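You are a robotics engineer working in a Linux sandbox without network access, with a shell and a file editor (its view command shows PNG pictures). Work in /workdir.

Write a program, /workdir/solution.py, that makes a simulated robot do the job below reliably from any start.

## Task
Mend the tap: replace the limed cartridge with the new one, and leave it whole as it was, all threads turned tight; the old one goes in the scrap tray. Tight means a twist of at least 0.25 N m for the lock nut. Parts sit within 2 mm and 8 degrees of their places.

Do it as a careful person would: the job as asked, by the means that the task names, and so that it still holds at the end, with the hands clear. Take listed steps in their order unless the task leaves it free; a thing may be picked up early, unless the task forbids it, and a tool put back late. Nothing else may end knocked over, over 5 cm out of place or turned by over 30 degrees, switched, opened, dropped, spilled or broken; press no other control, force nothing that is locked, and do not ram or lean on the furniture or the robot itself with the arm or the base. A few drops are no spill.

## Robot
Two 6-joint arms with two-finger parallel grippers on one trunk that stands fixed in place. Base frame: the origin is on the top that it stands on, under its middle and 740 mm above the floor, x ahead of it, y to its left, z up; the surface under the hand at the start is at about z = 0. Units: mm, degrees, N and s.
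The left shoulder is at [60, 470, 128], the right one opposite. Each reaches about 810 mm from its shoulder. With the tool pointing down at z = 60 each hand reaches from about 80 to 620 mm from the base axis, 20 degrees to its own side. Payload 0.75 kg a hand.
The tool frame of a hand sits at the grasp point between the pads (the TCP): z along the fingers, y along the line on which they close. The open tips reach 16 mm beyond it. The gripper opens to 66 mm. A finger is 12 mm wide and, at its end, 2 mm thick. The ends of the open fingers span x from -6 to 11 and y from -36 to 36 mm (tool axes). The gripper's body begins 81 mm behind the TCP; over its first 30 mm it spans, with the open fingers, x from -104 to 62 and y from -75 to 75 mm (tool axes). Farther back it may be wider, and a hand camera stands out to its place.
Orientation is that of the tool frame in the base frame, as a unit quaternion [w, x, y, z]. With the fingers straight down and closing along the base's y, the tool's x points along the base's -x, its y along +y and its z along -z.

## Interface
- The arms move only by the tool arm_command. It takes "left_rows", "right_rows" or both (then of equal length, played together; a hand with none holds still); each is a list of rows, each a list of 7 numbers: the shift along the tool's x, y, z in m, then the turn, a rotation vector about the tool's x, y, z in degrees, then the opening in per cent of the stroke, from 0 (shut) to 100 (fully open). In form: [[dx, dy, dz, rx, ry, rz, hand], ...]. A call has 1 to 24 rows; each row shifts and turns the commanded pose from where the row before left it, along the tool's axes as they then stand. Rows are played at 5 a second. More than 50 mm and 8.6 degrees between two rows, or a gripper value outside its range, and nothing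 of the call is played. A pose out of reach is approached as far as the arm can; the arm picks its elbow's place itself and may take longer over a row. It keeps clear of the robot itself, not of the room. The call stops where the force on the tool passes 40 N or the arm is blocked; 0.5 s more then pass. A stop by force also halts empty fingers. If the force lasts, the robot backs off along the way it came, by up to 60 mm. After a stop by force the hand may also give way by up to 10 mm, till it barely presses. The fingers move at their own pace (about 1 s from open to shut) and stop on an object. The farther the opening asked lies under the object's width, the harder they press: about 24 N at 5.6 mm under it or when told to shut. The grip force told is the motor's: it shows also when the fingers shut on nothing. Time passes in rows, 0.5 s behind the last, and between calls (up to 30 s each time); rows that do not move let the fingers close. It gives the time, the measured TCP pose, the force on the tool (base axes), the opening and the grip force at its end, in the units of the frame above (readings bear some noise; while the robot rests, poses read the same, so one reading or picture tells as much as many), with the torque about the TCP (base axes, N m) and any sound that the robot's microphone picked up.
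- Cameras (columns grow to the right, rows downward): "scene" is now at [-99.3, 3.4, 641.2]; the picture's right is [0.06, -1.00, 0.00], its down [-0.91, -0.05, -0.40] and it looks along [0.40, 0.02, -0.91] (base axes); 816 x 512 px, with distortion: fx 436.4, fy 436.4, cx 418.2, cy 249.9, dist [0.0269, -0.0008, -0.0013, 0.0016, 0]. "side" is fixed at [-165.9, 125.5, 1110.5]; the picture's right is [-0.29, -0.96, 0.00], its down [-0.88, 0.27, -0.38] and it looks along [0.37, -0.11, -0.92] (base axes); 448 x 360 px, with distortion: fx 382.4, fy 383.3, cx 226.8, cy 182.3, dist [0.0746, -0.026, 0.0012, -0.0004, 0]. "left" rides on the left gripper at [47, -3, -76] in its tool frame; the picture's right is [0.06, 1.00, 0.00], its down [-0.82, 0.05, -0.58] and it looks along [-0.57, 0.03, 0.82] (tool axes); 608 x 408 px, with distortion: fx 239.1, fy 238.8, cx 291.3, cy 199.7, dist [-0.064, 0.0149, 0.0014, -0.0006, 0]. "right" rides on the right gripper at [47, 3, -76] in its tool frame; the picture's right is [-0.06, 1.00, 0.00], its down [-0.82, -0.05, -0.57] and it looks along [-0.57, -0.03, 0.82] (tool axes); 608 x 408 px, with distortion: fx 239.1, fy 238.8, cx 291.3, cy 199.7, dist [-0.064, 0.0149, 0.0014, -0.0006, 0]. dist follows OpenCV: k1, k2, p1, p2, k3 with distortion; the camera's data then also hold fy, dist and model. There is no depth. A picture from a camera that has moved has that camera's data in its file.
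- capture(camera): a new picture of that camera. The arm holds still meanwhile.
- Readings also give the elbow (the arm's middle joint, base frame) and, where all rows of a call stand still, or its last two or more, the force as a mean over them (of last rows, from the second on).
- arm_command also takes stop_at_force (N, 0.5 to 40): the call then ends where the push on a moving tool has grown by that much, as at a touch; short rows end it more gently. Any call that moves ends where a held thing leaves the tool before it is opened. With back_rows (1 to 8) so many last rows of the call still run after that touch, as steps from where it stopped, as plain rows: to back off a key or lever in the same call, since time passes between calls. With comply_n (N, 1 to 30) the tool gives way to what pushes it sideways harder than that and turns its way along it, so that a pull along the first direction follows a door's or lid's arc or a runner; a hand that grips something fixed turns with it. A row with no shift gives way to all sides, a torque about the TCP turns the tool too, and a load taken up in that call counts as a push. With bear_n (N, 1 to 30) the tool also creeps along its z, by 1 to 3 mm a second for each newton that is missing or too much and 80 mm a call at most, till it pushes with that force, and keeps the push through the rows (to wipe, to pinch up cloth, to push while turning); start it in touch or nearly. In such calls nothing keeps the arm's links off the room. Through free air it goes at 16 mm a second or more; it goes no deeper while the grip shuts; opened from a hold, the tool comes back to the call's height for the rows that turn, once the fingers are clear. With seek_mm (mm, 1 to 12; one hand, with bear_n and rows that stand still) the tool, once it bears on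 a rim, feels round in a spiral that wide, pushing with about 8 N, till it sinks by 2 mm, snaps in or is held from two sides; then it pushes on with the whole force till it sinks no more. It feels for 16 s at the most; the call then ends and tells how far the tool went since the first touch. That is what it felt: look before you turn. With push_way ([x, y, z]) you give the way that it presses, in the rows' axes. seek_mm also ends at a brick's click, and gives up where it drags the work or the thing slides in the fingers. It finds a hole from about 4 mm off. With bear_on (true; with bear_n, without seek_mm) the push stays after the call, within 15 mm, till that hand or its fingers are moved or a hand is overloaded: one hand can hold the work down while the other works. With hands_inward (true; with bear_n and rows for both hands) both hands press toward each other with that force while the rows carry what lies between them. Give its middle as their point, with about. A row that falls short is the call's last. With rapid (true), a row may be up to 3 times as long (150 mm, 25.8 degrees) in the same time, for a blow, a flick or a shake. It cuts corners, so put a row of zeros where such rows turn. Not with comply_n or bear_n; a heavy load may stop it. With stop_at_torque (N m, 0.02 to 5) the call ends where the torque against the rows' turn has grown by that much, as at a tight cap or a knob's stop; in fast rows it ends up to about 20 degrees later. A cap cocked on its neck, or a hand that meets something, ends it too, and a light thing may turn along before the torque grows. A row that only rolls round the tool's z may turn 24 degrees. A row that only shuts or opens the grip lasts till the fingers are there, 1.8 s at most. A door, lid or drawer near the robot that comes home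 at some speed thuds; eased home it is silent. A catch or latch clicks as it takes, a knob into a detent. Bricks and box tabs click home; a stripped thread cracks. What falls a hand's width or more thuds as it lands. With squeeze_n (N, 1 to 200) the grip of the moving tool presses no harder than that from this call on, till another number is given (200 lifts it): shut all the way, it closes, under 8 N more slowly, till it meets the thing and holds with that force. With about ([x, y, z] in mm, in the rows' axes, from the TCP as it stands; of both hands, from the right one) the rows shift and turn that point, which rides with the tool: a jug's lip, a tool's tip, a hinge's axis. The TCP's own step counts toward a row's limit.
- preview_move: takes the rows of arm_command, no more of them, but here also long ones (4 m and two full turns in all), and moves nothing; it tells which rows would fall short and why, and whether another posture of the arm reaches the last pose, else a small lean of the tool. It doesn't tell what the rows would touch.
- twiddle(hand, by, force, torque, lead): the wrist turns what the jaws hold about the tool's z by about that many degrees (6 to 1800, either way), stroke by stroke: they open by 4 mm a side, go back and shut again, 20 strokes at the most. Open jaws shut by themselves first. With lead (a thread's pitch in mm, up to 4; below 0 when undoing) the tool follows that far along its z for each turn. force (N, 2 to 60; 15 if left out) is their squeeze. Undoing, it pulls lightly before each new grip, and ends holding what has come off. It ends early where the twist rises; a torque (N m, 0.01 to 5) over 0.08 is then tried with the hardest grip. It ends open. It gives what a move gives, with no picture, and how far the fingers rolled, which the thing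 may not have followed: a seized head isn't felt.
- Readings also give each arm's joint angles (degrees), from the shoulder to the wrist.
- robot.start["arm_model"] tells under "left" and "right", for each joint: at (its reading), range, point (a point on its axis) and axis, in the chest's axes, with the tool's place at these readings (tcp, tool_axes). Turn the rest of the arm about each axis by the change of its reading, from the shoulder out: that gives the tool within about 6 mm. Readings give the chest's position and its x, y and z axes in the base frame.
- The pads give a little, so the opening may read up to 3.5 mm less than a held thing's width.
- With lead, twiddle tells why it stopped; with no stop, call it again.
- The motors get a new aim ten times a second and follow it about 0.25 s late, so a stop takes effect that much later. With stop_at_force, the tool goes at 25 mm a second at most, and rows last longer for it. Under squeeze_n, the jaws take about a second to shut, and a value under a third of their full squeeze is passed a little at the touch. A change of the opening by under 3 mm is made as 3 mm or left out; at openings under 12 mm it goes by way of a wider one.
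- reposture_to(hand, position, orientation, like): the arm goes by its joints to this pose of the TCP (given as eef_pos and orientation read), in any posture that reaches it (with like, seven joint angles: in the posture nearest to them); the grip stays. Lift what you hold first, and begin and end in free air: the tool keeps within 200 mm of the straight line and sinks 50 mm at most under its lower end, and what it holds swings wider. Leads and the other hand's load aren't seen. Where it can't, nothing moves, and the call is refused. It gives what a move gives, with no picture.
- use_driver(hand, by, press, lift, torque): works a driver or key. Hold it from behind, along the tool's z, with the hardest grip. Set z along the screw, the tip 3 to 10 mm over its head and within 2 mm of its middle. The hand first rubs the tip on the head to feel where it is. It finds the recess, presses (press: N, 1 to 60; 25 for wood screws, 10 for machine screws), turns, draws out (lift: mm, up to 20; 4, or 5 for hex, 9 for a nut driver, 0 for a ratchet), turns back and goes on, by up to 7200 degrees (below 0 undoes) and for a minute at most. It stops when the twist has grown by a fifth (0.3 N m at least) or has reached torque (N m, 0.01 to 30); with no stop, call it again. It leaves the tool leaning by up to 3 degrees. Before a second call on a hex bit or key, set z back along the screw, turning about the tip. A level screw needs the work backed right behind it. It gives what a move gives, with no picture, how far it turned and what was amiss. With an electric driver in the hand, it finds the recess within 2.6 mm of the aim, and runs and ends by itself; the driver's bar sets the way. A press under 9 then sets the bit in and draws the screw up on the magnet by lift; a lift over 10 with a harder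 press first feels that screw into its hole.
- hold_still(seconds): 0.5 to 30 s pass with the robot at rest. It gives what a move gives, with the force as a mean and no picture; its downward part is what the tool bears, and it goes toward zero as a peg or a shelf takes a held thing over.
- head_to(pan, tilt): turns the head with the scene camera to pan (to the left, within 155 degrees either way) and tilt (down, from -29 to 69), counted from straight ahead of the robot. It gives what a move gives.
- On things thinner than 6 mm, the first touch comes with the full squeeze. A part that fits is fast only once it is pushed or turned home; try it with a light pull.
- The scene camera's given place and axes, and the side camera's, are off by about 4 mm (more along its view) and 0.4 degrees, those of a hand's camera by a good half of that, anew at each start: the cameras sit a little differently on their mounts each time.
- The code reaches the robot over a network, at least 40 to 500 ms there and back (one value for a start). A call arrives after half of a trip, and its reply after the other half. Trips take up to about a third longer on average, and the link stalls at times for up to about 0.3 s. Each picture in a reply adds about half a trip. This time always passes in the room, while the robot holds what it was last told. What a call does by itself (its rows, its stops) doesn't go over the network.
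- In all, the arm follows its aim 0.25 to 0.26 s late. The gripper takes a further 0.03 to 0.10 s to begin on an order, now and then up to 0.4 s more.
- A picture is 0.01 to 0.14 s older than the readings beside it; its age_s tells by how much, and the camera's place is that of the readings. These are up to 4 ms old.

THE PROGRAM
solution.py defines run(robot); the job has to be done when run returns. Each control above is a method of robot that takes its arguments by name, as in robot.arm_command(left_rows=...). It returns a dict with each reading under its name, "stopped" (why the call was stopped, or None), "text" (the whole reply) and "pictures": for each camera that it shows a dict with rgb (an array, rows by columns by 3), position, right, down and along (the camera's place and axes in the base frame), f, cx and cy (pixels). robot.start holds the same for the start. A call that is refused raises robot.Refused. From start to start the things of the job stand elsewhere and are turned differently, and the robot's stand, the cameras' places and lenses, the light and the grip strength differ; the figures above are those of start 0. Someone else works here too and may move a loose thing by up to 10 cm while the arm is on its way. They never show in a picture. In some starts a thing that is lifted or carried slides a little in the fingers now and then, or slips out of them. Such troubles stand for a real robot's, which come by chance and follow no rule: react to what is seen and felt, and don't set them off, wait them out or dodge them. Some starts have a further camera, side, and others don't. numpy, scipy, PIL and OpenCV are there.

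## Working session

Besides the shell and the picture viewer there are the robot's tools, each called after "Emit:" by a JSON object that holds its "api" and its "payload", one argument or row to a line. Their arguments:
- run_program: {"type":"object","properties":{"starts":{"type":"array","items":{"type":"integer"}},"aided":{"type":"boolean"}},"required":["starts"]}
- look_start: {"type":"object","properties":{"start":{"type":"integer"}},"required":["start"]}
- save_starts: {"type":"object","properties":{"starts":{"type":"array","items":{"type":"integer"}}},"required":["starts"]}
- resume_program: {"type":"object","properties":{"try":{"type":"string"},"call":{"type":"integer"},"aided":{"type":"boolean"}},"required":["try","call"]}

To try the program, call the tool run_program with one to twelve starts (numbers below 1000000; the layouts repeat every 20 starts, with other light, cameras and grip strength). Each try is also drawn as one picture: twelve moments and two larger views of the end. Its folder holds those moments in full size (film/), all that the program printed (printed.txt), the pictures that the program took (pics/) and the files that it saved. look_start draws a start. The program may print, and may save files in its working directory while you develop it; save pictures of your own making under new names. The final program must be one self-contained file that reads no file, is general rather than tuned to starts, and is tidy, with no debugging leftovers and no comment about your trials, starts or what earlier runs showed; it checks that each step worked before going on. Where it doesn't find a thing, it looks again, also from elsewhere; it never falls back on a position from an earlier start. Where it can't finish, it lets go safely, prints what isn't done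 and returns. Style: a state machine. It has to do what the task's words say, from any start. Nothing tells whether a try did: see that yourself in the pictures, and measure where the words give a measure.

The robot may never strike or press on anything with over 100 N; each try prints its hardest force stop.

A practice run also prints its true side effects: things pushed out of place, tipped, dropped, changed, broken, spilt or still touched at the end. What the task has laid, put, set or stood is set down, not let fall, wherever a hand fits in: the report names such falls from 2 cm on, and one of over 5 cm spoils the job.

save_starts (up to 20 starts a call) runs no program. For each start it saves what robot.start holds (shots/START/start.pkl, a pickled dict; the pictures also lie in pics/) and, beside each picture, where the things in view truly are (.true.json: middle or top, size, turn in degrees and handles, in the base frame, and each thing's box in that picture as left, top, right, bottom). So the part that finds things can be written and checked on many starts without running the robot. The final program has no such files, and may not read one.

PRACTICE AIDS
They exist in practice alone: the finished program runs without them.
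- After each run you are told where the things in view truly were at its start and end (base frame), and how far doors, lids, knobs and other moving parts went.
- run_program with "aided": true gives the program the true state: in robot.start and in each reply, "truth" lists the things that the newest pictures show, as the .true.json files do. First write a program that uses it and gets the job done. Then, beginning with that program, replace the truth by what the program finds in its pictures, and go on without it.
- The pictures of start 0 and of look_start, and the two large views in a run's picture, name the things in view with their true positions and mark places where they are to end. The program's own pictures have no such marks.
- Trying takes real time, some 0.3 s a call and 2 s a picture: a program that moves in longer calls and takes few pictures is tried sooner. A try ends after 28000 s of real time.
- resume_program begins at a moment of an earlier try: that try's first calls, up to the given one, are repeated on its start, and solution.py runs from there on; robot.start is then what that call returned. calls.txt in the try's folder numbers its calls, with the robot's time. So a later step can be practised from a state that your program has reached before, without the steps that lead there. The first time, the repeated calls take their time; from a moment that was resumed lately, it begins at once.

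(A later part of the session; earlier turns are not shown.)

```bash
cd /workdir && cat src/b_view.py src/c_hand.py
```

```text
# ---------------------------------------------------------------- pictures


class View:
    """A picture with its lens and the camera's pose."""

    def __init__(self, picture, pose=None):
        self.lens = np.array([[picture["f"], 0, picture["cx"]],
                              [0, picture.get("fy", picture["f"]), picture["cy"]], [0, 0, 1.0]])
        self.dist = np.asarray(picture.get("dist", np.zeros(5)), float)
        told = squared_up(np.c_[picture["right"], picture["down"], picture["along"]])
        self.pose = frame(picture["position"], told) if pose is None else pose
        rgb = np.asarray(picture["rgb"], np.float32)
        self.height, self.width = rgb.shape[:2]
        self.rgb = rgb / self._cast(rgb)
        self.red, self.green, self.blue = (np.ascontiguousarray(self.rgb[..., i]) for i in range(3))
        self.grey = self.rgb.mean(2)
        self.blueness = (self.blue - self.red) / (self.blue + self.red + 20)
        self.vividness = (self.blue - self.green) / (self.blue + self.green + 20) * (self.blueness > 0.25)
        self.redness = (self.red - np.maximum(self.green, self.blue)) / (self.red + self.green + 20)
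        self.free = np.ones(self.grey.shape, np.uint8)
        self._slopes = {}

    @staticmethod
    def _cast(rgb):
        """The colour of the grey table, scaled to a mean of one."""
        pixels = rgb[::4, ::4].reshape(-1, 3)
        level = pixels.mean(1, keepdims=True)
        tints = (pixels / (level + 1))[(level[:, 0] > 45) & (level[:, 0] < 235)]
        cast = np.ones(3, np.float32)
        for width in (0.3, 0.15, 0.08):
            near = tints[np.abs(tints - cast).max(1) < width]
            if len(near) > 200:
                cast = np.median(near, 0)
        return cast / cast.mean()

    def slopes(self, sigma):
        """The colours' gradients along columns and rows, on a scale where shadows weigh like light."""
        if sigma not in self._slopes:
            soft = blurred(np.sqrt(self.rgb + 4), sigma)
            self._slopes[sigma] = cv2.Sobel(soft, -1, 1, 0, scale=1 / 8), cv2.Sobel(soft, -1, 0, 1, scale=1 / 8)
        return self._slopes[sigma]

    def project(self, points, pose=None):
        pose = self.pose if pose is None else pose
        local = (np.asarray(points, float) - pose[:3, 3]) @ pose[:3, :3]
        depth = np.maximum(local[..., 2], 1.0)
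        x, y = np.clip(local[..., 0] / depth, -3, 3), np.clip(local[..., 1] / depth, -3, 3)
        k1, k2, p1, p2, k3 = self.dist
        r = x * x + y * y
        scale = 1 + r * (k1 + r * (k2 + r * k3))
        u = x * scale + 2 * p1 * x * y + p2 * (r + 2 * x * x)
        v = y * scale + p1 * (r + 2 * y * y) + 2 * p2 * x * y
        return np.stack([self.lens[0, 0] * u + self.lens[0, 2], self.lens[1, 1] * v + self.lens[1, 2]], -1)

    def on_level(self, pixels, z, pose):
        """Where the pixels' rays meet the level z."""
        flat = cv2.undistortPointsIter(np.asarray(pixels, float).reshape(-1, 1, 2), self.lens, self.dist,
                                       None, None, (3, 30, 1e-8))[:, 0]
        rays, eye = np.c_[flat, np.ones(len(flat))] @ pose[:3, :3].T, pose[:3, 3]
        return eye + rays * ((z - eye[2]) / np.minimum(rays[:, 2], -1e-3))[:, None]

    def inside(self, pixels, margin=4):
        u, v = pixels[..., 0], pixels[..., 1]
        return (u > margin) & (v > margin) & (u < self.width - 1 - margin) & (v < self.height - 1 - margin)

    def hide_fingers(self, mount, opening):
        for side in (-1, 1):
            points = [tip + way * up for tip, way in finger_lines(side, opening) for up in range(-1, 80, 10)]
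            cv2.fillConvexPoly(self.free, cv2.convexHull(self.project(points, mount).astype(np.int32)), 0)
        self.free = cv2.erode(self.free, np.ones((7, 7)))

    def shows(self, pixels):
        """Which pixels are in the picture and not behind a finger."""
        return self.inside(pixels, 1) & (sample(self.free, pixels) > 0)


def sample(image, pixels):
    return map_coordinates(image, [pixels[..., 1], pixels[..., 0]], order=1, mode="nearest")


def blurred(image, sigma):
    return cv2.GaussianBlur(np.asarray(image, np.float32), (0, 0), sigma)


def across_outline(view, camera, points, tangents):
    """The pixels of outline points and the directions across the outline."""
    pixels = view.project(points, camera)
    along = view.project(points + tangents, camera) - pixels
    return pixels, np.stack([along[..., 1], -along[..., 0]], -1) / (norm(along, axis=-1)[..., None] + 1e-9)


def edge_errors(view, camera, edges):
    points, pixels, across = edges
    return ((view.project(points, camera) - pixels) * across).sum(1)


def tempered(errors, scale):
    """Errors whose squares grow ever more slowly beyond the scale, so that stray edges count for little."""
    return np.sign(errors) * scale * np.sqrt(np.log1p((errors / scale) ** 2))


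def finger_lines(side, opening):
    """The far and the near edge of a finger as its hand's camera sees it: each one's tip and way (tool frame)."""
    return (np.array([[-1.65, side * opening / 2, 16], [-0.167, 0, -1]]),
            np.array([[8.69, side * (opening / 2 + 0.78), 16], [0.254, 0.241 * side, -1]]))


def finger_edges(view, mount, opening, reach):
    """Look across the fingers' expected outline for the step from black: (points, pixels, normals)."""
    points, tangents = [], []
    for side in (-1, 1):
        far, near = finger_lines(side, opening)
        end = np.array([[0, side * opening / 2, 16.36], [1, 0, 0]])
        for (tip, way), steps, sense in ((far, range(3, 58, 3), -side), (near, range(3, 36, 2), side),
                                         (end, range(6), side)):
            points += [tip + way * step for step in steps]
            tangents += [way * sense] * len(steps)
    points = np.array(points)
    start, across = across_outline(view, mount, points, np.array(tangents))
    steps = np.arange(-reach - 3, reach + 1.01, 0.25)
    grey = sample(view.grey, start[:, None] + steps[None, :, None] * across[:, None])
    rise = gaussian_filter1d(grey, 3, axis=1, order=1)[:, 8:]
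    peaks = (rise[:, 1:-1] > rise[:, :-2]) & (rise[:, 1:-1] >= rise[:, 2:]) & (rise[:, 1:-1] > 1)
    k = (peaks * rise[:, 1:-1] / (np.maximum.accumulate(grey, 1)[:, 1:-9] + 10)).argmax(1)
    good = peaks.any(1)
    return points[good], (start + steps[k + 9, None] * across)[good], across[good]


PLATE_HALF = (50.0, 65.0)
PLATE_TOP = 5.0


def plate_outline(eye, count=30):
    """Points on the plate's outline as seen from the eye, with outward normals (tap's frame)."""
    points, normals = [], []
    for axis, side in ((0, 1), (0, -1), (1, 1), (1, -1)):
        edge, normal = np.zeros((count, 3)), np.zeros((count, 3))
        edge[:, axis] = side * PLATE_HALF[axis]
        edge[:, 1 - axis] = np.linspace(-1, 1, count) * (PLATE_HALF[1 - axis] - 4)
        edge[:, 2] = 0.0 if side * eye[axis] > PLATE_HALF[axis] else PLATE_TOP
        normal[:, axis] = side
        points.append(edge)
        normals.append(normal)
    return np.vstack(points), np.vstack(normals)


def plate_edges(view, camera, reach):
    """Look across the expected outline for the step from blue to table: (points, pixels, normals)."""
    points, normals = plate_outline(camera[:3, 3])
    start = view.project(points, camera)
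    along = view.project(points + np.cross(normals, UP), camera) - start
    across = np.c_[along[:, 1], -along[:, 0]] / (norm(along, axis=1)[:, None] + 1e-9)
    across *= np.sign(((view.project(points + normals, camera) - start) * across).sum(1))[:, None]
    steps = np.arange(-reach - 4, reach + 4.01, 0.25)
    line = start[:, None] + steps[None, :, None] * across[:, None]
    rise = gaussian_filter1d(np.sqrt(sample(view.red, line) + 10), 3, axis=1, order=1)
    blue = gaussian_filter1d(sample(view.blueness, line), 2, axis=1)
    score = rise * (np.roll(blue, 10, 1) > 0.15) * (np.roll(blue, -10, 1) < 0.1)
    score[:, :16] = score[:, -16:] = 0
    row, k = np.arange(len(start)), score.argmax(1).clip(16, len(steps) - 17)
    before, peak, after = rise[row, k - 1], rise[row, k], rise[row, k + 1]
    offset = steps[k] + 0.25 * (before - after) / (2 * (before - 2 * peak + after) - 1e-9)
    pixels = start + offset[:, None] * across
    good = (score[row, k] > 0.04) & (peak >= before) & (peak >= after) & view.inside(pixels)
    return points[good], pixels[good], across[good]


def track_plate(view, camera, search):
    """The plate's edges, found within `search` pixels of where the camera (tap's frame) expects them."""
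    points, normals = plate_outline(camera[:3, 3])
    blue = blurred(view.blueness > 0.15, 1.5)
    span = np.arange(-search, search + 1, 2.0)
    shifts = np.stack(np.meshgrid(span, span), -1).reshape(-1, 1, 2)
    best = -np.inf, camera
    for yaw in (-6, -3, 0, 3, 6):
        trial = turned((0, 0, 0), yaw) @ camera
        scores = sum(weight * sample(blue, view.project(points + out * normals, trial) + shifts).sum(1)
                     for out, weight in ((-3, 1.0), (3, -1.0), (12, -0.5)))
        if scores.max() > best[0]:
            centre = view.project([0.0, 0.0, 0.0], trial) + shifts[scores.argmax(), 0]
            best = scores.max(), shifted(trial, -view.on_level(centre, 0.0, trial)[0])
    camera = best[1]
    change = np.zeros(6)
    for reach in (8, 4, 2):
        edges = plate_edges(view, nudge(change) @ camera, reach)
        if len(edges[0]) < 15:
            return None
        change = least_squares(
            lambda x: np.r_[tempered(edge_errors(view, nudge(x) @ camera, edges), 0.5), x[:3] / 20, x[3:] / 6], change).x
    camera = nudge(change) @ camera
    good = np.abs(edge_errors(view, camera, edges)) < 0.8
    return (tuple(part[good] for part in edges), camera) if good.sum() >= 25 else None



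# ---------------------------------------------------------------- one arm

STROKE = 66.0
TIPS = 16.0          # how far the fingers reach beyond the TCP
TRAVEL = 182.0       # TCP height at which the hand and its load clear the tap
ROLL_LIMIT = 160.0
FRICTION_PLAY = np.array([0.32, 0.50, 0.40, 0.06, 0.06, 0.28])   # command lead that a joint needs to move
JOINT_GIVE = np.array([0.72, 0.72, 0.72, 1.4, 1.4, 4.0])         # degrees of lead for each N m that friction shows
PUSH_SHARE = np.array([0.26, 0.26, 0.26, 1.0, 1.0, 1.0])         # a push on the tool takes this share of that lead
CAMERA_MOUNT = {"left": nudge([47.0, -2.7, -75.65, -28.1, -26.48, 83.59]),
                "right": nudge([47.0, 2.75, -75.1, -26.93, -28.55, 90.2])}
MOUNT_PLAY = np.array([1.2, 1.2, 2.5, 0.25, 0.25, 0.25])


class Trouble(Exception):
    """A step that did not work."""


class Slip(Trouble):
    """A part got away from the fingers."""


def hand_points(opening):
    """Points round the two tapering fingers, the camera and the gripper's body (tool frame)."""
    fingers = [[x, side * y, TIPS - up] for side in (-1, 1) for up in range(0, 98, 12)
               for x in (-5 - 0.13 * up, 10 + 0.32 * up) for y in (opening / 2, opening / 2 + 3 + 0.42 * up)]
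    body = [[x, y, -81.0] for x in np.linspace(-104, 72, 8) for y in np.linspace(-75, 75, 7)]
    camera = [[x, y, -62.0] for x in (40, 72) for y in (-22, 22)]
    return np.vstack([fingers, body, camera])


class Hand:
    """An arm that is told true poses: it makes up for joint offsets and friction."""

    def __init__(self, robot, side):
        self.robot, self.side = robot, side
        self.arm = Kinematics(robot.start["arm_model"][side], np.array(robot.start["chest position"]))
        self.offsets = np.zeros(6)
        self.mount = CAMERA_MOUNT[side]
        self.fingers = None   # a picture of the open fingers, and their edges in it
        self.doubt = 12.0     # how far the height of what its camera sees may be off
        self.load = None      # the part that it holds,
        self.clasp = 0.0      # and the opening that it took it with
        self.read(robot.start)
        self.lead = np.zeros(6)
        self.opening = min(STROKE, self.width + 0.5)

    def read(self, reply):
        def value(name):
            return np.array(reply[f"{self.side}_{name}"], float)

        self.reply = reply
        w, x, y, z = value("orientation")
        told = frame(value("eef_pos"), Rotation.from_quat([x, y, z, w]).as_matrix())
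        angles = value("joint angles")[self.arm.used]
        jacobian, left = self.arm.linear(angles, told)
        weight = np.array([8.0, 8, 8, 20, 20, 20])
        self.q = angles + np.linalg.lstsq(np.vstack([jacobian * weight[:, None], 25 * np.eye(6)]),
                                          np.r_[left * weight, np.zeros(6)], rcond=None)[0]
        self.force, self.moment = value("force"), value("moment")
        self.width = float(value("gripper_width"))

    @property
    def pose(self):
        return self.arm.pose(self.q + self.offsets)

    @property
    def position(self):
        return self.pose[:3, 3]

    @property
    def cruise(self):
        """The height at which the hand and its load clear the tap."""
        return TRAVEL if self.load is None else max(TRAVEL, 114 + self.load.held[2, 3])

    def correct_height(self, by):
        """Take the hand to be that much higher than was thought."""
        self.offsets = self.arm.solve(shifted(self.pose, by * UP), self.q + self.offsets) - self.q

    def felt_lead(self):
        """How far each joint's command lies ahead of the joint, from the motors' torque."""
        _, points, axes = self.arm.chain(self.q)
        torque = (axes * (np.cross((points[4] - points) / 1000, self.force) + self.moment)).sum(1)
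        lead = JOINT_GIVE * np.abs(torque)
        return -np.sign(torque) * np.maximum(np.minimum(lead, FRICTION_PLAY), PUSH_SHARE * lead)

    def reckon(self, lead):
        """Trust a reckoned lead, within the friction's play, unless the torque shows a push."""
        felt = self.felt_lead()
        pushed = np.abs(felt) > FRICTION_PLAY + 0.6 * PUSH_SHARE
        self.lead = np.where(pushed, felt, np.clip(lead, -FRICTION_PLAY, FRICTION_PLAY))

    def look(self):
        """A picture from the hand's camera, taken when the arm has come to rest."""
        command = self.q + self.lead
        self.read(self.robot.hold_still(seconds=1.0))
        self.lead = command - self.q
        view = View(self.robot.capture(camera=self.side)["pictures"][self.side], self.pose @ self.mount)
        view.q = self.q
        view.hide_fingers(self.mount, self.width)
        return view

    def mount_errors(self, change, scale=0.5):
        """How badly a change of the camera's mount fits the fingers' edges and the mount's play."""
        view, edges = self.fingers
        errors = edge_errors(view, CAMERA_MOUNT[self.side] @ nudge(change), edges)
        return np.r_[tempered(errors, scale), 0.4 * change / MOUNT_PLAY]

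    def find_mount(self):
        """Find out how the camera sits on the hand, from where it sees the open fingers."""
        self.grip(STROKE)
        view, change = self.look(), np.zeros(6)
        for reach in (14, 6, 2.5):
            self.fingers = view, finger_edges(view, CAMERA_MOUNT[self.side] @ nudge(change), STROKE, reach)
            change = least_squares(self.mount_errors, change, args=(reach / 4,)).x
        self.mount = CAMERA_MOUNT[self.side] @ nudge(change)

    def joints_for(self, goal):
        """Joint readings for a true pose, with the wrist's roll in its range; None if out of reach."""
        q = self.q + self.offsets
        swing = wrap(heading(goal[:3, 3] - self.arm.shoulder) - heading(self.position - self.arm.shoulder))
        turn = wrap(yaw_of(goal) - yaw_of(self.pose))
        q[0] += swing * np.sign(self.arm.axes[0, 2])
        q[5] = wrap(q[5] + (turn - swing) * np.sign(self.arm.axes[5, 2]))
        q = self.arm.solve(goal, q)
        return None if q is None or q[2] < 14 else q - self.offsets

    def reaches(self, goal):
        """Whether the hand gets to the goal, and can come down to it, without leaning and with roll to spare."""
        joints = [self.joints_for(shifted(goal, z * UP)) for z in (0, 45)]
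        return all(q is not None and abs(q[5]) < ROLL_LIMIT for q in joints)

    def joints_leaning(self, goal):
        """Joint readings for the goal, with the tool leaning outwards by as little as it takes to get there."""
        axis = np.cross(unit(heading(goal[:3, 3] - self.arm.shoulder)), UP)
        for lean in range(0, 31, 2):
            q = self.joints_for(frame(goal[:3, 3], rot(lean * axis) @ goal[:3, :3]))
            if q is not None:
                return q
        return None

    def path(self, goals, step):
        """Joint readings along straight lines through the goals."""
        q, pose, path = self.q, self.pose, []
        for goal in goals:
            end = self.joints_leaning(goal)
            if end is None:
                raise Trouble("a place is out of reach")
            shift = goal[:3, 3] - pose[:3, 3]
            count = max(1, math.ceil(norm(shift) / step), math.ceil(np.abs(end - q).max() / 6.0))
            for i in range(1, count + 1):
                between = q + (end - q) * i / count
                axes = self.arm.pose(between + self.offsets)[:3, :3]
                straight = self.arm.solve(frame(pose[:3, 3] + shift * i / count, axes), between + self.offsets)
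                path.append(between if straight is None else straight - self.offsets)
            q, pose = end, goal
        return path

    def send(self, rows, opening=None, **options):
        """Play rows, and then move the fingers if an opening is given. Returns why it stopped, if it did."""
        rows = [[*map(float, row), float(100 * self.opening / STROKE)] for row in rows]
        if opening is not None:
            self.opening = float(min(STROKE, opening))
            rows += [[0.0] * 6 + [100 * self.opening / STROKE]] * 2
        self.read(self.robot.arm_command(**{f"{self.side}_rows": rows}, **options))
        self.lead = np.zeros(6) if "bear_n" in options else self.felt_lead()
        stopped = self.reply["stopped"]
        if self.load is not None and (self.width < 0.85 * self.clasp or "left the tool" in str(stopped)):
            raise Slip(f"the {self.load.name} slipped")
        return stopped or next((name for name in self.reply if "out of reach" in name), None)

    def play(self, commands, **options):
        """Play joint commands as rows."""
        aim, rows, reached = self.q + self.lead, [], []
        for command in commands:
            for parts in itertools.count(1):
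                stations = [aim + (command - aim) * i / parts for i in range(parts + 1)]
                steps = [inv(self.arm.pose(a)) @ self.arm.pose(b) for a, b in zip(stations, stations[1:])]
                if all(norm(s[:3, 3]) < 49 and norm(rotvec(s[:3, :3])) < 8.5 for s in steps):
                    break
            rows += [[*(s[:3, 3] / 1000), *rotvec(s[:3, :3])] for s in steps]
            reached += stations[1:]
            aim = command
        for first in range(0, len(rows), 24):
            stopped = self.send(rows[first:first + 24], **options)
            if stopped:
                return stopped
        self.lead = aim - self.q
        return None

    def move(self, *goals, step=30.0, **options):
        """Go through the goals, each joint's command leading it by its friction. Returns why it stopped."""
        start, mark, way = self.q, self.q.copy(), np.zeros(6)
        lead, commands = np.clip(self.lead, -FRICTION_PLAY, FRICTION_PLAY), []
        for q in self.path(goals, step):
            moves = np.abs(q - mark) > 0.04
            way[moves], mark[moves] = np.sign(q - mark)[moves], q[moves]
            commands.append(q + np.where(way == 0, lead, way * FRICTION_PLAY))
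        stopped = self.play(commands, **options)
        if not stopped:
            followed = (self.q - start) * way > 0.03
            self.reckon(self.lead + 0.6 * followed * (way * FRICTION_PLAY - self.lead))
        return stopped

    def feel(self, goal, force=12.0, step=8.0):
        """Go slowly to the goal, more firmly after a stop, which friction may cause. Returns whether it got there."""
        for more in (0, 3, 7, 12):
            before = self.position
            stopped = self.move(goal, step=step, stop_at_force=force + more)
            if not stopped or (more > 3 and norm(self.position - before) < 2):
                break
        return abs(self.position[2] - goal[2, 3]) < (4 if stopped else 9)

    def aimed(self, q, point, aim):
        """The command for the joints q, with the wrist, which has little friction, steering a point over the aim."""
        pose, points, axes = self.arm.chain(q + self.offsets)
        tip = apply(pose, point)
        sway = np.radians(np.cross(axes[3:5], tip - points[3:5]))[:, :2].T
        command = q + self.lead
        command[3:5] = q[3:5] + np.linalg.solve(sway, (aim - tip)[:2])
        return command

    def lower(self, aim, point=(0, 0, 0)):
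        """Let a point of the tool sink to the aim in small steps. Returns whether it got there without resting."""
        behind, free = 0.0, np.clip(abs(self.force[2]), 2.0, 8.0)
        for step in range(30):
            tip = apply(self.pose, point)
            drop = np.clip(tip[2] - aim[2], 0, 2.5)
            if drop < 0.7 and (step > 1 or norm((tip - aim)[:2]) < 0.6):
                return True
            q = self.arm.solve(shifted(self.pose, -drop * UP), self.q + self.offsets)
            if q is None or self.play([self.aimed(q - self.offsets, point, aim)] * 2):
                break
            sunk = tip[2] - apply(self.pose, point)[2]
            behind = max(0.0, behind + drop - sunk)
            if behind > 13 or (behind > 2.5 and sunk < 0.6 and self.force[2] > free + 5):
                break
        return False

    def grope(self, aim, point, radius, twist):
        """Rub a point of the tool lightly round the aim in a spiral, and roll the wrist there and back."""
        commands = []
        for i in range(1, 24):
            q = self.q + [0, 0, 0, 0, 0, twist * math.sin(2 * math.pi * i / 23)]
            commands.append(self.aimed(q, point, aim + radius * min(i / 16, (23 - i) / 7) * unit(52 * i)))
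        self.play(commands, bear_n=1.8)
        self.lead = np.zeros(6)

    def rise(self, z=None):
        """Go straight up to that height, or else to the one for travelling."""
        goal = at_height(self.pose, z or self.cruise)
        if goal[2, 3] - self.position[2] > 8 and self.move(shifted(self.pose, 6 * UP), goal, step=10):
            raise Trouble("the hand is held down")

    def travel(self, goal):
        """Rise, and go across to the goal, or to above it if it is too low to travel to."""
        self.rise()
        goal = at_height(goal, max(goal[2, 3], self.cruise))
        if self.move(goal, goal):
            raise Trouble("the hand was stopped on its way")

    def bear(self, force, depth, **options):
        """Creep down, by about that depth at the most, till the tool presses with that force."""
        self.send([[0.0] * 6] * min(24, 2 + math.ceil(depth / 3)), bear_n=force, **options)

    def roll(self, by, rate, **options):
        """Turn the wrist, clockwise as seen from above. Returns why it stopped, if it did."""
        count = math.ceil(abs(by) / rate)
        for first in range(0, count, 24):
            stopped = self.send([[0, 0, 0, 0, 0, by / count]] * min(24, count - first), **options)
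            if stopped:
                return stopped
        return None

    def grip(self, opening):
        """Move the fingers. Before they take or let go, the command's lead is taken back, lest the arm creep on."""
        command = self.q if 0 in (opening, self.opening) else self.q + self.lead
        self.play([command], opening=opening)
        self.reckon(command - self.q)
```

```bash
cd /workdir && cat src/d_parts.py src/e_table.py
```

```text
# ---------------------------------------------------------------- the parts and how they look


@dataclass(eq=False)
class Part:
    """A part of the tap. Its frame is under its middle, and lies as the tap's does when the part is in place."""

    name: str
    radius: float
    height: float
    seat: float              # height of its foot when it is in place
    catch: float             # height of its foot where it may catch on the way there
    grip: float              # height of the TCP over its foot when it is held
    width: float             # what the gripper reads then
    shape: tuple = None      # its outer wall, and the circles of its bore from the top down, as (radius, height)
    cap: tuple = None        # the wall of a narrower cap on top, which has a square stem between the dots
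    dots: tuple = None       # distance and height of its red and blue dot; the red one is towards y
    handle: float = 0.0      # how far a handle stands out against x
    place: str = "tap"       # tap, loose on the tap, hand, table or tray
    pose: np.ndarray = None  # in the base frame, when it is not in a hand
    held: np.ndarray = None  # in the tool frame, when it is

    def grasp(self, turn=0.0, lean=0.0):
        """The tool's pose in the part's frame, with the part in the middle of the pads."""
        pads = pointing_down([0, 0, self.grip - 10], 180 + turn, lean)
        return pads @ frame([-1.5, 0, -10])

    def footprint(self):
        handle = [[-x, y, 15.0] for x in np.arange(20, self.handle + 1, 14) for y in (-9, 9)]
        return np.vstack([circle(self.radius, 0.0, 12), *handle])


def tap_parts():
    """Lever, dome cover, lock nut, pressure ring, limed cartridge and new cartridge."""
    dome = ([(26.85, 0), (26.5, 28.4), (25.6, 31.3), (24.8, 33.8), (23.3, 35.7)],
            [(12.9, 39.2), (12.9, 32.3), (24.75, 0)])
    nut = ([(23.7, 0), (23.7, 29), (22.7, 30)], [(12.66, 30), (20.85, 0)])
    ring = ([(17.25, 0), (17.25, 8.7)], [(12.6, 8.7), (12.6, 0)])
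    cartridge = dict(shape=([(17.5, 4.5), (17.5, 40.5), (16.5, 41.5)], []), cap=[(12.05, 41.5), (12.05, 61.55)],
                     dots=(16, 61.55))
    return [Part("lever", 22, 33, 115.7, 133, 20.5, 43, dots=(9.75, 26.5), handle=90),
            Part("dome cover", 27, 39, 76.4, 108, 31, 53, shape=dome),
            Part("lock nut", 24, 30, 78, 90, 24, 47, shape=nut),
            Part("pressure ring", 17.5, 9, 95, 114.6, 19.5, 34, shape=ring),
            Part("limed cartridge", 17.5, 80, 54, 87, 65, 22.6, **cartridge),
            Part("new cartridge", 17.5, 80, 54, 87, 64, 22.6, **cartridge, place="table")]


def flat_grid(centre, half, pitch):
    """Points of a level square round the centre; x goes with the columns and y with the rows."""
    span = np.arange(-half, half + pitch / 2, pitch)
    x, y = np.meshgrid(span, span)
    return np.stack([x, y, 0 * x], -1) + centre


DOT_RADIUS = 2.15
STEM_HALF = 4.2


def tinted_spots(view, camera, grid):
    """For red and for blue: that tint on a level grid, and its dot-sized blobs as (strength, row, column)."""
    pixels = view.project(grid, camera)
    red, green, blue = (sample(part, pixels) + 4 for part in (view.red, view.green, view.blue))
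    tints = np.array([red - np.maximum(green, blue), blue - np.maximum(red, green)]) / (red + green + blue)
    size, spots = DOT_RADIUS / norm(grid[0, 1] - grid[0, 0]), []
    for tint in np.maximum(tints, 0) * view.inside(pixels, 1):
        blob = blurred(tint, 0.5 * size) - blurred(tint, 1.3 * size)
        peaks = np.argwhere((blob == cv2.dilate(blob, np.ones((9, 9)))) & (blob > 0.025))
        spots.append([(blob[r, c], r, c) for r, c in peaks])
    return tints, spots


def find_dots(view, camera, centre, apart, reach):
    """The pixels of a red and a blue dot on a level face near the centre; None if they are not there."""
    def paired(red, blue):
        if abs(norm(red - blue) / apart - 1) > 0.2:
            return False
        from_blue = norm(grid - blue, axis=2) / DOT_RADIUS
        face = (norm(grid - (red + blue) / 2, axis=2) < 0.65 * apart) & (from_blue > 1.5)
        plain, bluest = np.percentile(tints[1][face], [40, 96])
        return bluest - plain < 0.5 * (tints[1][from_blue < 0.6].mean() - plain)

    grid = flat_grid(centre, reach + apart / 2 + 2 * DOT_RADIUS, max(0.25, reach / 200))
    tints, (reds, blues) = tinted_spots(view, camera, grid)
    pairs = [(min(a[0], b[0]) + 0.2 * (a[0] + b[0]), a, b) for a in reds for b in blues
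             if paired(grid[a[1:]], grid[b[1:]])]
    if not pairs:
        return None
    found = []
    for tint, (_, r, c) in zip(tints, max(pairs)[1:]):
        middle = grid[r, c]
        for _ in range(3):
            near = norm(grid - middle, axis=2) < 1.35 * DOT_RADIUS
            top = np.percentile(tint[near], 85)
            weight = np.clip(tint - 0.35 * top, 0, 0.3 * top) * near
            middle = (grid * weight[..., None]).sum((0, 1)) / (weight.sum() + 1e-9)
        found.append(view.project(middle, camera))
    return np.array(found)


def turned_outline(wall, bore, eye, count):
    """Points on the outline of a turned shape, their tangents, and which of them the eye sees."""
    radial = circle(1.0, 0.0, count)
    r, z = np.array(wall, float).T
    k = ((r - (radial @ eye)[:, None]) / (eye[2] - z)).argmax(1)
    points, seen = [radial * r[k, None] + UP * z[k, None]], [np.ones(count, bool)]
    for i, (radius, height) in enumerate(bore):
        points.append(circle(radius, height, count))
        seen.append(np.ones(count, bool))
        for opening, level in bore[:i]:
            passing = points[-1] + (eye - points[-1]) * (level - height) / (eye[2] - height)
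            seen[-1] &= norm(passing[:, :2], axis=1) < opening - 0.5
    return np.vstack(points), np.tile(np.cross(radial, UP), (len(points), 1)), np.concatenate(seen)


def behind(points, eye, half, low, high, order=2):
    """Which points a post on the axis hides from the eye; it is round, or square with an infinite order."""
    share = np.maximum(np.linspace(low, high, 6)[:, None] - points[:, 2], 0) / (eye[2] - points[:, 2])
    return (norm((points + (eye - points) * share[..., None])[..., :2], order, axis=-1) < half).any(0)


def outline(part, eye, count=60, with_dots=True):
    """Points on a part's outline (its frame), their tangents, and which of them the eye sees."""
    points, tangents, seen = turned_outline(*part.shape, eye, count)
    if part.cap is None:
        return points, tangents, seen
    (radius, low), (_, high) = part.cap
    pieces = [(points, tangents, ~behind(points, eye, radius + 0.7, low, high)),
              turned_outline(part.cap, [], eye, count)]
    for side in (1, -1) if with_dots else ():
        dot, along, whole = turned_outline([(DOT_RADIUS, high)], [], eye, 12)
        pieces.append((dot + [0, side * part.dots[0] / 2, 0], along, whole))
    points, tangents, seen = map(np.concatenate, zip(*pieces))
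    return points, tangents, seen & ~behind(points, eye, STEM_HALF + 0.7, high, part.height, np.inf)


def contrast(view, pixels, across, sigma):
    """How sharply the colour changes across the outline at these pixels."""
    du, dv = view.slopes(sigma)
    flat = pixels.reshape(-1, pixels.shape[-2], 2).astype(np.float32)
    du, dv = (cv2.remap(part, flat, None, cv2.INTER_LINEAR).reshape(*pixels.shape[:-1], 3) for part in (du, dv))
    return norm(du * across[..., :1] + dv * across[..., 1:], axis=-1)


def box_of_shifts(reach, pitch):
    """All shifts within reach along the three axes."""
    spans = [pitch * np.arange(-(far // pitch), far // pitch + 1) for far in reach]
    return np.stack(np.meshgrid(*spans), -1).reshape(-1, 3)


def outline_scores(view, camera, part, pose, shifts):
    """How well a part's outline lies on edges, for each shift from that pose."""
    local = inv(pose) @ camera
    points, tangents, seen = outline(part, local[:3, 3], 40, with_dots=False)
    pixels, across = across_outline(view, local, points[seen] + shifts[:, None], tangents[seen])
    before, sharp, after = (contrast(view, pixels + by * across, across, 1.0) for by in (-2.5, 0.0, 2.5))
    shown = view.shows(pixels)
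    ridges = shown * np.maximum(0, sharp - 0.4 * (before + after)) / (sharp + 0.25)
    return ridges.sum(1) / np.maximum(shown.sum(1), 0.75 * seen.sum())


def fit_outline(view, camera, part, pose, leeway):
    """Draw a part's pose to its edges in the picture; leeway is how far each of its six values may be off.

    Returns the pose and the share of the outline that lies on edges.
    """
    change = np.zeros(6)
    for reach in (4.0, 2.5, 1.5):
        local = inv(pose @ nudge(change)) @ camera
        points, tangents, seen = outline(part, local[:3, 3])
        start, across = across_outline(view, local, points, tangents)
        seen &= view.shows(start)
        steps = np.arange(-reach - 0.25, reach + 0.3, 0.25)
        sharp = contrast(view, start[:, None] + steps[None, :, None] * across[:, None], across[:, None], 0.8)
        sharp = gaussian_filter1d(sharp, 1.5, axis=1)
        peaks = (sharp[:, 1:-1] > sharp[:, :-2]) & (sharp[:, 1:-1] >= sharp[:, 2:]) & (sharp[:, 1:-1] > 0.12)
        k = (peaks * np.sqrt(sharp[:, 1:-1]) * (1.5 - (steps[1:-1] / reach) ** 2)).argmax(1) + 1
        good = peaks.any(1) & seen
        weight = np.minimum(1.0, sharp[np.arange(len(k)), k] / 0.8)[:, None]
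        edges = points[good], (start + steps[k, None] * across)[good], (across * weight)[good]
        change = least_squares(
            lambda x: np.r_[tempered(edge_errors(view, inv(pose @ nudge(x)) @ camera, edges), 0.5), x / leeway], change).x
    pose = pose @ nudge(change)
    return pose, np.sum(np.abs(edge_errors(view, inv(pose) @ camera, edges)) < 0.7) / max(1, seen.sum())


def looks_like(view, camera, part, pose):
    """Whether the top of a round thing at that pose has the part's colour."""
    if part.cap:
        shoulder = view.project(circle(15, part.cap[0][1]), inv(pose) @ camera)
        return (np.percentile(sample(view.vividness, shoulder), 65) > 0.1) == (part.name == "new cartridge")
    radius, height = part.shape[1][0]
    top = view.project(circle(radius + 2.3, height), inv(pose) @ camera)
    around = view.project(circle(part.radius + 12, 0), inv(pose) @ camera)
    brass = np.median(sample(view.blueness, top)) < -0.22
    black = np.percentile(sample(view.grey, top), 70) < 0.6 * np.percentile(sample(view.grey, around), 70)
    return {"lock nut": brass, "pressure ring": black and not brass}.get(part.name, not brass)


def sight_dots(view, camera, part, guess, reach, doubt):
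    """A part's pose from its dots; their distance tells its height, where the guess may be off by doubt."""
    apart, level = part.dots
    local = inv(guess) @ camera
    pixels = find_dots(view, local, level * UP, apart, reach)
    if pixels is None:
        return None
    red, blue = view.on_level(pixels, level, local)
    depth = local[2, 3] - level
    blur = 0.3 * depth / norm(pixels[0] - pixels[1])
    higher = depth * (1 - apart / norm(red - blue))
    if abs(higher) > 3.5 * math.hypot(doubt, blur):
        return None
    red, blue = view.on_level(pixels, level + higher * doubt ** 2 / (doubt ** 2 + blur ** 2), local)
    return guess @ turned((red + blue) / 2 - level * UP, heading(red - blue) - 90)


def sight_round(view, camera, part, guess, reach, doubt, tilts=(0,)):
    """A round part's pose from its outline; tilts about its y are tried, and refined if there are several."""
    shifts = box_of_shifts((reach, reach, min(4, 1.5 * doubt)), max(0.7, min(1.6, reach / 7)))
    best = 0.0, guess
    for tilt in tilts:
        pose = guess @ frame(part.grip * UP, rot([0, tilt, 0])) @ frame(-part.grip * UP)
        scores = outline_scores(view, camera, part, pose, shifts)
        if scores.max() > best[0]:
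            best = scores.max(), pose @ frame(shifts[scores.argmax()])
    leeway = np.array([3, 3, doubt, 0.5, 2.0 if len(tilts) > 1 else 0.3, 0.1])
    pose, share = fit_outline(view, camera, part, best[1], leeway)
    sight_round.info = round(float(best[0]), 2), round(float(share), 2), bool(looks_like(view, camera, part, pose))
    return pose if best[0] > 0.24 and share > 0.45 else None


def cartridge_guesses(view, camera, part, reach, doubt):
    """Scored poses of a cartridge near the frame's origin, each from one dot and the outline round it."""
    apart, level = part.dots
    grid = flat_grid(level * UP, reach + apart, max(0.25, reach / 200))
    dots = {side: [(spot[0], grid[spot[1:]]) for spot in sorted(same)[-3:]]
            for side, same in zip((1, -1), tinted_spots(view, camera, grid)[1])}
    leans = [lean for lean in box_of_shifts((19, 19, 0), 6.2) if norm(lean) < 21]
    for side, lean in itertools.product(dots, leans):
        for strength, dot in dots[side]:
            pose = frame(dot, rot(lean)) @ frame(-level * UP)
            ray = (camera[:3, 3] - dot) @ rot(lean)
            nearer = box_of_shifts((0, 0, 1.3 * doubt), 0.035 * ray[2])[:, 2:] * ray / ray[2]
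            inwards = np.tile(circle(apart / 2, 0.0, 48), (len(nearer), 1))
            shifts = inwards + np.repeat(nearer, 48, 0)
            opposite = view.on_level(view.project(apply(pose, shifts + inwards + level * UP), camera), level, camera)
            paired = np.any([norm(opposite - other, axis=1) < 2 for _, other in dots[-side]], axis=0)
            scores = outline_scores(view, camera, part, pose, shifts) + 0.12 * paired
            k = scores.argmax()
            score = scores[k] + min(0.2, strength) - 0.002 * norm(lean)
            yield score, pose @ turned(shifts[k], heading(side * inwards[k]) + 90)


def sight_cartridge(view, camera, part, guess, reach, doubt):
    """A cartridge's pose. Its foot is narrow, so it may lean, and its stem may hide one of the dots."""
    local, best = inv(guess) @ camera, (0.0, None)
    guesses = sorted(cartridge_guesses(view, local, part, reach, doubt), key=lambda entry: -entry[0])
    for _, pose in guesses[:8]:
        pose, share = fit_outline(view, local, part, pose, np.array([4, 4, doubt, 3, 3, 8]))
        score = outline_scores(view, local, part, pose, np.zeros((1, 3)))[0] + share - 0.004 * tilt_of(pose)
        near = norm(apply(pose, part.grip * UP)[:2]) < 1.4 * reach
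        if score > best[0] and near and looks_like(view, local, part, pose):
            best = score, guess @ pose
    sight_cartridge.info = round(float(best[0]), 2),
    return best[1] if best[0] > 0.9 else None


def stood_up(part, pose):
    """The pose of a part that is turned upright about its grip."""
    return turned(apply(pose, part.grip * UP) - part.grip * UP, yaw_of(pose))


def sight(view, camera, part, guess, reach, doubt):
    """The pose of a standing part near the guess, in the frame that the camera's pose is given in; or None."""
    method = sight_cartridge if part.cap else sight_dots if part.dots else sight_round
    pose = method(view, camera, part, stood_up(part, guess), reach, doubt)
    return pose if pose is None or tilt_of(pose) > 6 else stood_up(part, pose)


# ---------------------------------------------------------------- the table

TRAY_HALF = (79.0, 69.0)
TRAY_RIM = 30.0
TRAY_FLOOR = 4.0
LEAFLET_HALF = 210.0


def box_distance(points, half):
    """Distance in plan from a box round the origin; negative inside."""
    excess = np.abs(points[..., :2]) - half
    return norm(np.maximum(excess, 0), axis=-1) + np.minimum(excess.max(-1), 0)


def best_box(evidence, grid, half, weigh, yaws):
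    """The pose of the box whose template fits the evidence best, and its score."""
    pitch = grid[0, 1, 0] - grid[0, 0, 0]
    patch = flat_grid(np.zeros(3), pitch * math.ceil((norm(half) + 20) / pitch), pitch)
    best = -np.inf, None
    for yaw in yaws:
        template = weigh(box_distance(patch @ rot([0, 0, yaw]), half)).astype(np.float32)
        score = cv2.filter2D(evidence.astype(np.float32), -1, template / template[template > 0].sum(),
                             borderType=cv2.BORDER_CONSTANT)
        if score.max() > best[0]:
            best = score.max(), frame(grid.reshape(-1, 3)[score.argmax()] * [1, 1, 0], rot([0, 0, yaw]))
    return best[1], best[0]


def find_tap(view):
    """The tap's pose, from its blue plate; its spout is on the robot's side."""
    grid = flat_grid(np.array([280.0, 0.0, PLATE_TOP]), 450, 3)
    pixels = view.project(grid)
    blue = (sample(view.blueness, pixels) > 0.15) & view.shows(pixels)
    tap, score = best_box(blue, grid, PLATE_HALF, lambda d: (np.abs(d + 9) < 8) - 0.7 * (np.abs(d - 8) < 6),
                          range(-40, 41, 5))
    tracked = track_plate(view, inv(tap) @ view.pose, 2) if score > 0.4 else None
    if tracked is None:
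        return None
    change = least_squares(
        lambda x: edge_errors(view, inv(tap @ nudge([x[0], x[1], 0, 0, 0, x[2]])) @ view.pose, tracked[0]),
        np.zeros(3), loss="soft_l1").x
    return tap @ nudge([change[0], change[1], 0, 0, 0, change[2]])


def find_leaflet(view, tap):
    """The pose of the leaflet's foot, a straight step from table to white paper behind the tap."""
    light = np.log(blurred(view.grey, 0.8) + 10)
    back, along = np.meshgrid(np.arange(50, 330, 2.0), np.arange(-400, 401, 5.0), indexing="ij")
    best = 0.05, None
    for yaw in np.arange(-40, 40.5, 1.0):
        turned = tap @ frame(axes=rot([0, 0, yaw]))
        pixels = view.project(apply(turned, np.stack([back, along, 0 * back], -1)))
        level = sample(light, pixels)
        front = np.maximum(np.roll(level, 4, 0), np.roll(level, 12, 0))
        step = np.clip(np.roll(level, -4, 0) - front, -0.1, 0.15) * view.shows(pixels)
        step = np.minimum(step, np.clip(np.roll(level, -3, 0) - np.roll(level, 1, 0), -0.1, 0.15))
        score = cv2.blur(step, (int(2 * LEAFLET_HALF / 5), 3), borderType=cv2.BORDER_CONSTANT)[12:-4]
        if score.max() > best[0]:
            k = score.argmax()
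            best = score.max(), turned @ frame([back[12:-4].flat[k], along[12:-4].flat[k], 0])
    return best[1]


def find_tray(view, centre, reach):
    """The red tray's pose, from as much of it as the picture shows."""
    grid = flat_grid(np.array([*centre[:2], TRAY_RIM - 4]), reach + 110, 3)
    pixels = view.project(grid)
    red = np.where(sample(view.redness, pixels) > 0.15, 1.0, -1.0) * view.shows(pixels)
    tray, score = best_box(red, grid, TRAY_HALF, lambda d: np.clip(-d / 3, -1, 1) * (d < 18), range(-90, 90, 6))
    return tray if score > 0.15 else None


def find_blue_cartridge(view, centre, reach, possible):
    """The place of the new cartridge, by its vivid blue, among the possible places."""
    grid = flat_grid(np.array([*centre[:2], 10.0]), reach, 2)
    pixels = view.project(grid)
    vivid = np.clip(sample(view.vividness, pixels) - 0.1, 0, 0.25) * sample(view.blue, pixels)
    score = blurred(vivid * view.shows(pixels), 5) * possible(grid * [1, 1, 0])
    find_blue_cartridge.score = score.max() / np.median(view.grey)
    if score.max() < 0.04 * np.median(view.grey):
        return None
    return grid.reshape(-1, 3)[score.argmax()] * [1, 1, 0]


class Table:
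    """What stands on the table, and where there is room."""

    def __init__(self, tap, leaflet, tray, parts, shoulders):
        self.tap, self.leaflet, self.tray, self.parts = tap, leaflet, tray, parts
        self.shoulders = shoulders
        self.litter = []

    def blocks(self, without):
        """The things as boxes: pose, half sides, rounding, height, and how far they lean back for each mm of it."""
        top = max([91.0] + [part.seat + part.height for part in self.parts if part.place == "tap"])
        yield self.tap, PLATE_HALF, 0, 11, 0
        yield self.tap, (0, 0), 28, top, 0
        yield self.tap @ frame([-57, 0, 0]), (52, 0), 11, 72, 0
        yield self.leaflet @ frame([100, 0, 0]), (100, LEAFLET_HALF + 8), 0, 270, 0.5
        yield frame(), (0, 0), 52, 75, 0
        yield frame(), (0, 0), 34, 700, 0
        for shoulder in self.shoulders:
            yield frame(shoulder * [1, 1, 0]), (0, 0), 140, 130, 0
        for place in self.litter:
            yield frame(place), (0, 0), 25, 40, 0
        if without != "tray":
            yield self.tray, np.subtract(TRAY_HALF, 10), 10, TRAY_RIM, 0
        for part in self.parts:
            if part is not without and part.place == "table":
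                yield levelled(part.pose), (0, 0), part.radius + 18 * bool(part.cap), part.height, 0
                if part.handle:
                    yield part.pose @ frame([-part.handle / 2, 0, 0]), (part.handle / 2, 9), 0, part.height, 0

    def gap(self, points, without=None):
        """How far each point is from the nearest thing."""
        gaps = []
        for pose, half, rounding, height, lean in self.blocks(without):
            local = apply(inv(at_height(pose, 0)), points)
            local[..., 0] -= lean * local[..., 2]
            gaps.append(np.maximum(box_distance(local, half) - rounding, local[..., 2] - height))
        return np.min(gaps, axis=0)

    def room_for_hand(self, pose, opening, without=None):
        return self.gap(apply(pose, hand_points(opening)), without).min()

    def free_spot(self, part, grips, turns=(0,)):
        """Where to stand a part so that each (hand, tool pose on the part) gets at it; turns are from the tap's."""
        spots = flat_grid(self.tap[:3, 3] * [0.5, 1, 0] + [120, 0, 0], 360, 12).reshape(-1, 3)
        cost = norm(spots - self.tap[:3, 3], axis=1)
        for hand, _ in grips:
            reach = norm((spots - hand.arm.shoulder)[:, :2], axis=1)
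            cost += 1.5 * np.maximum(0, reach - 430) + 3 * np.maximum(0, 270 - reach) + 1e4 * (reach > 590)
        before_leaflet = -apply(inv(self.leaflet), spots)[:, 0]
        cost += 2 * np.maximum(0, 220 - norm(spots, axis=1)) + np.maximum(0, 110 - before_leaflet)
        keep = (cost < 1e4) & (spots[:, 0] > 60) & (self.gap(spots, part) > part.radius)
        spots, cost = spots[keep], cost[keep]
        ways = [turned((0, 0, 0), yaw_of(self.tap) + turn) for turn in turns]
        points = hand_points(part.width + 18)
        rooms = np.array([[self.gap(apply(way @ grip, points) + spots[:, None], part).min(1) for way in ways]
                          for _, grip in grips])
        around = self.gap(apply(ways[0], part.footprint()) + spots[:, None], part).min(1)
        room = np.minimum(around - 6, rooms.max(1).min(0))
        cost += 5 * np.maximum(0, 32 - room) + 3 * np.maximum(0, 55 - around) + np.maximum(0, 150 - spots[:, 0])
        for k in np.argsort(cost):
            poses = [shifted(ways[way], spots[k]) for way in np.minimum(rooms[:, :, k], 32).argmax(1)]
            if room[k] > 8 and all(hand.reaches(pose @ grip) for pose, (hand, grip) in zip(poses, grips)):
                return poses[0]
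        raise Trouble(f"there is no room for the {part.name}")
```

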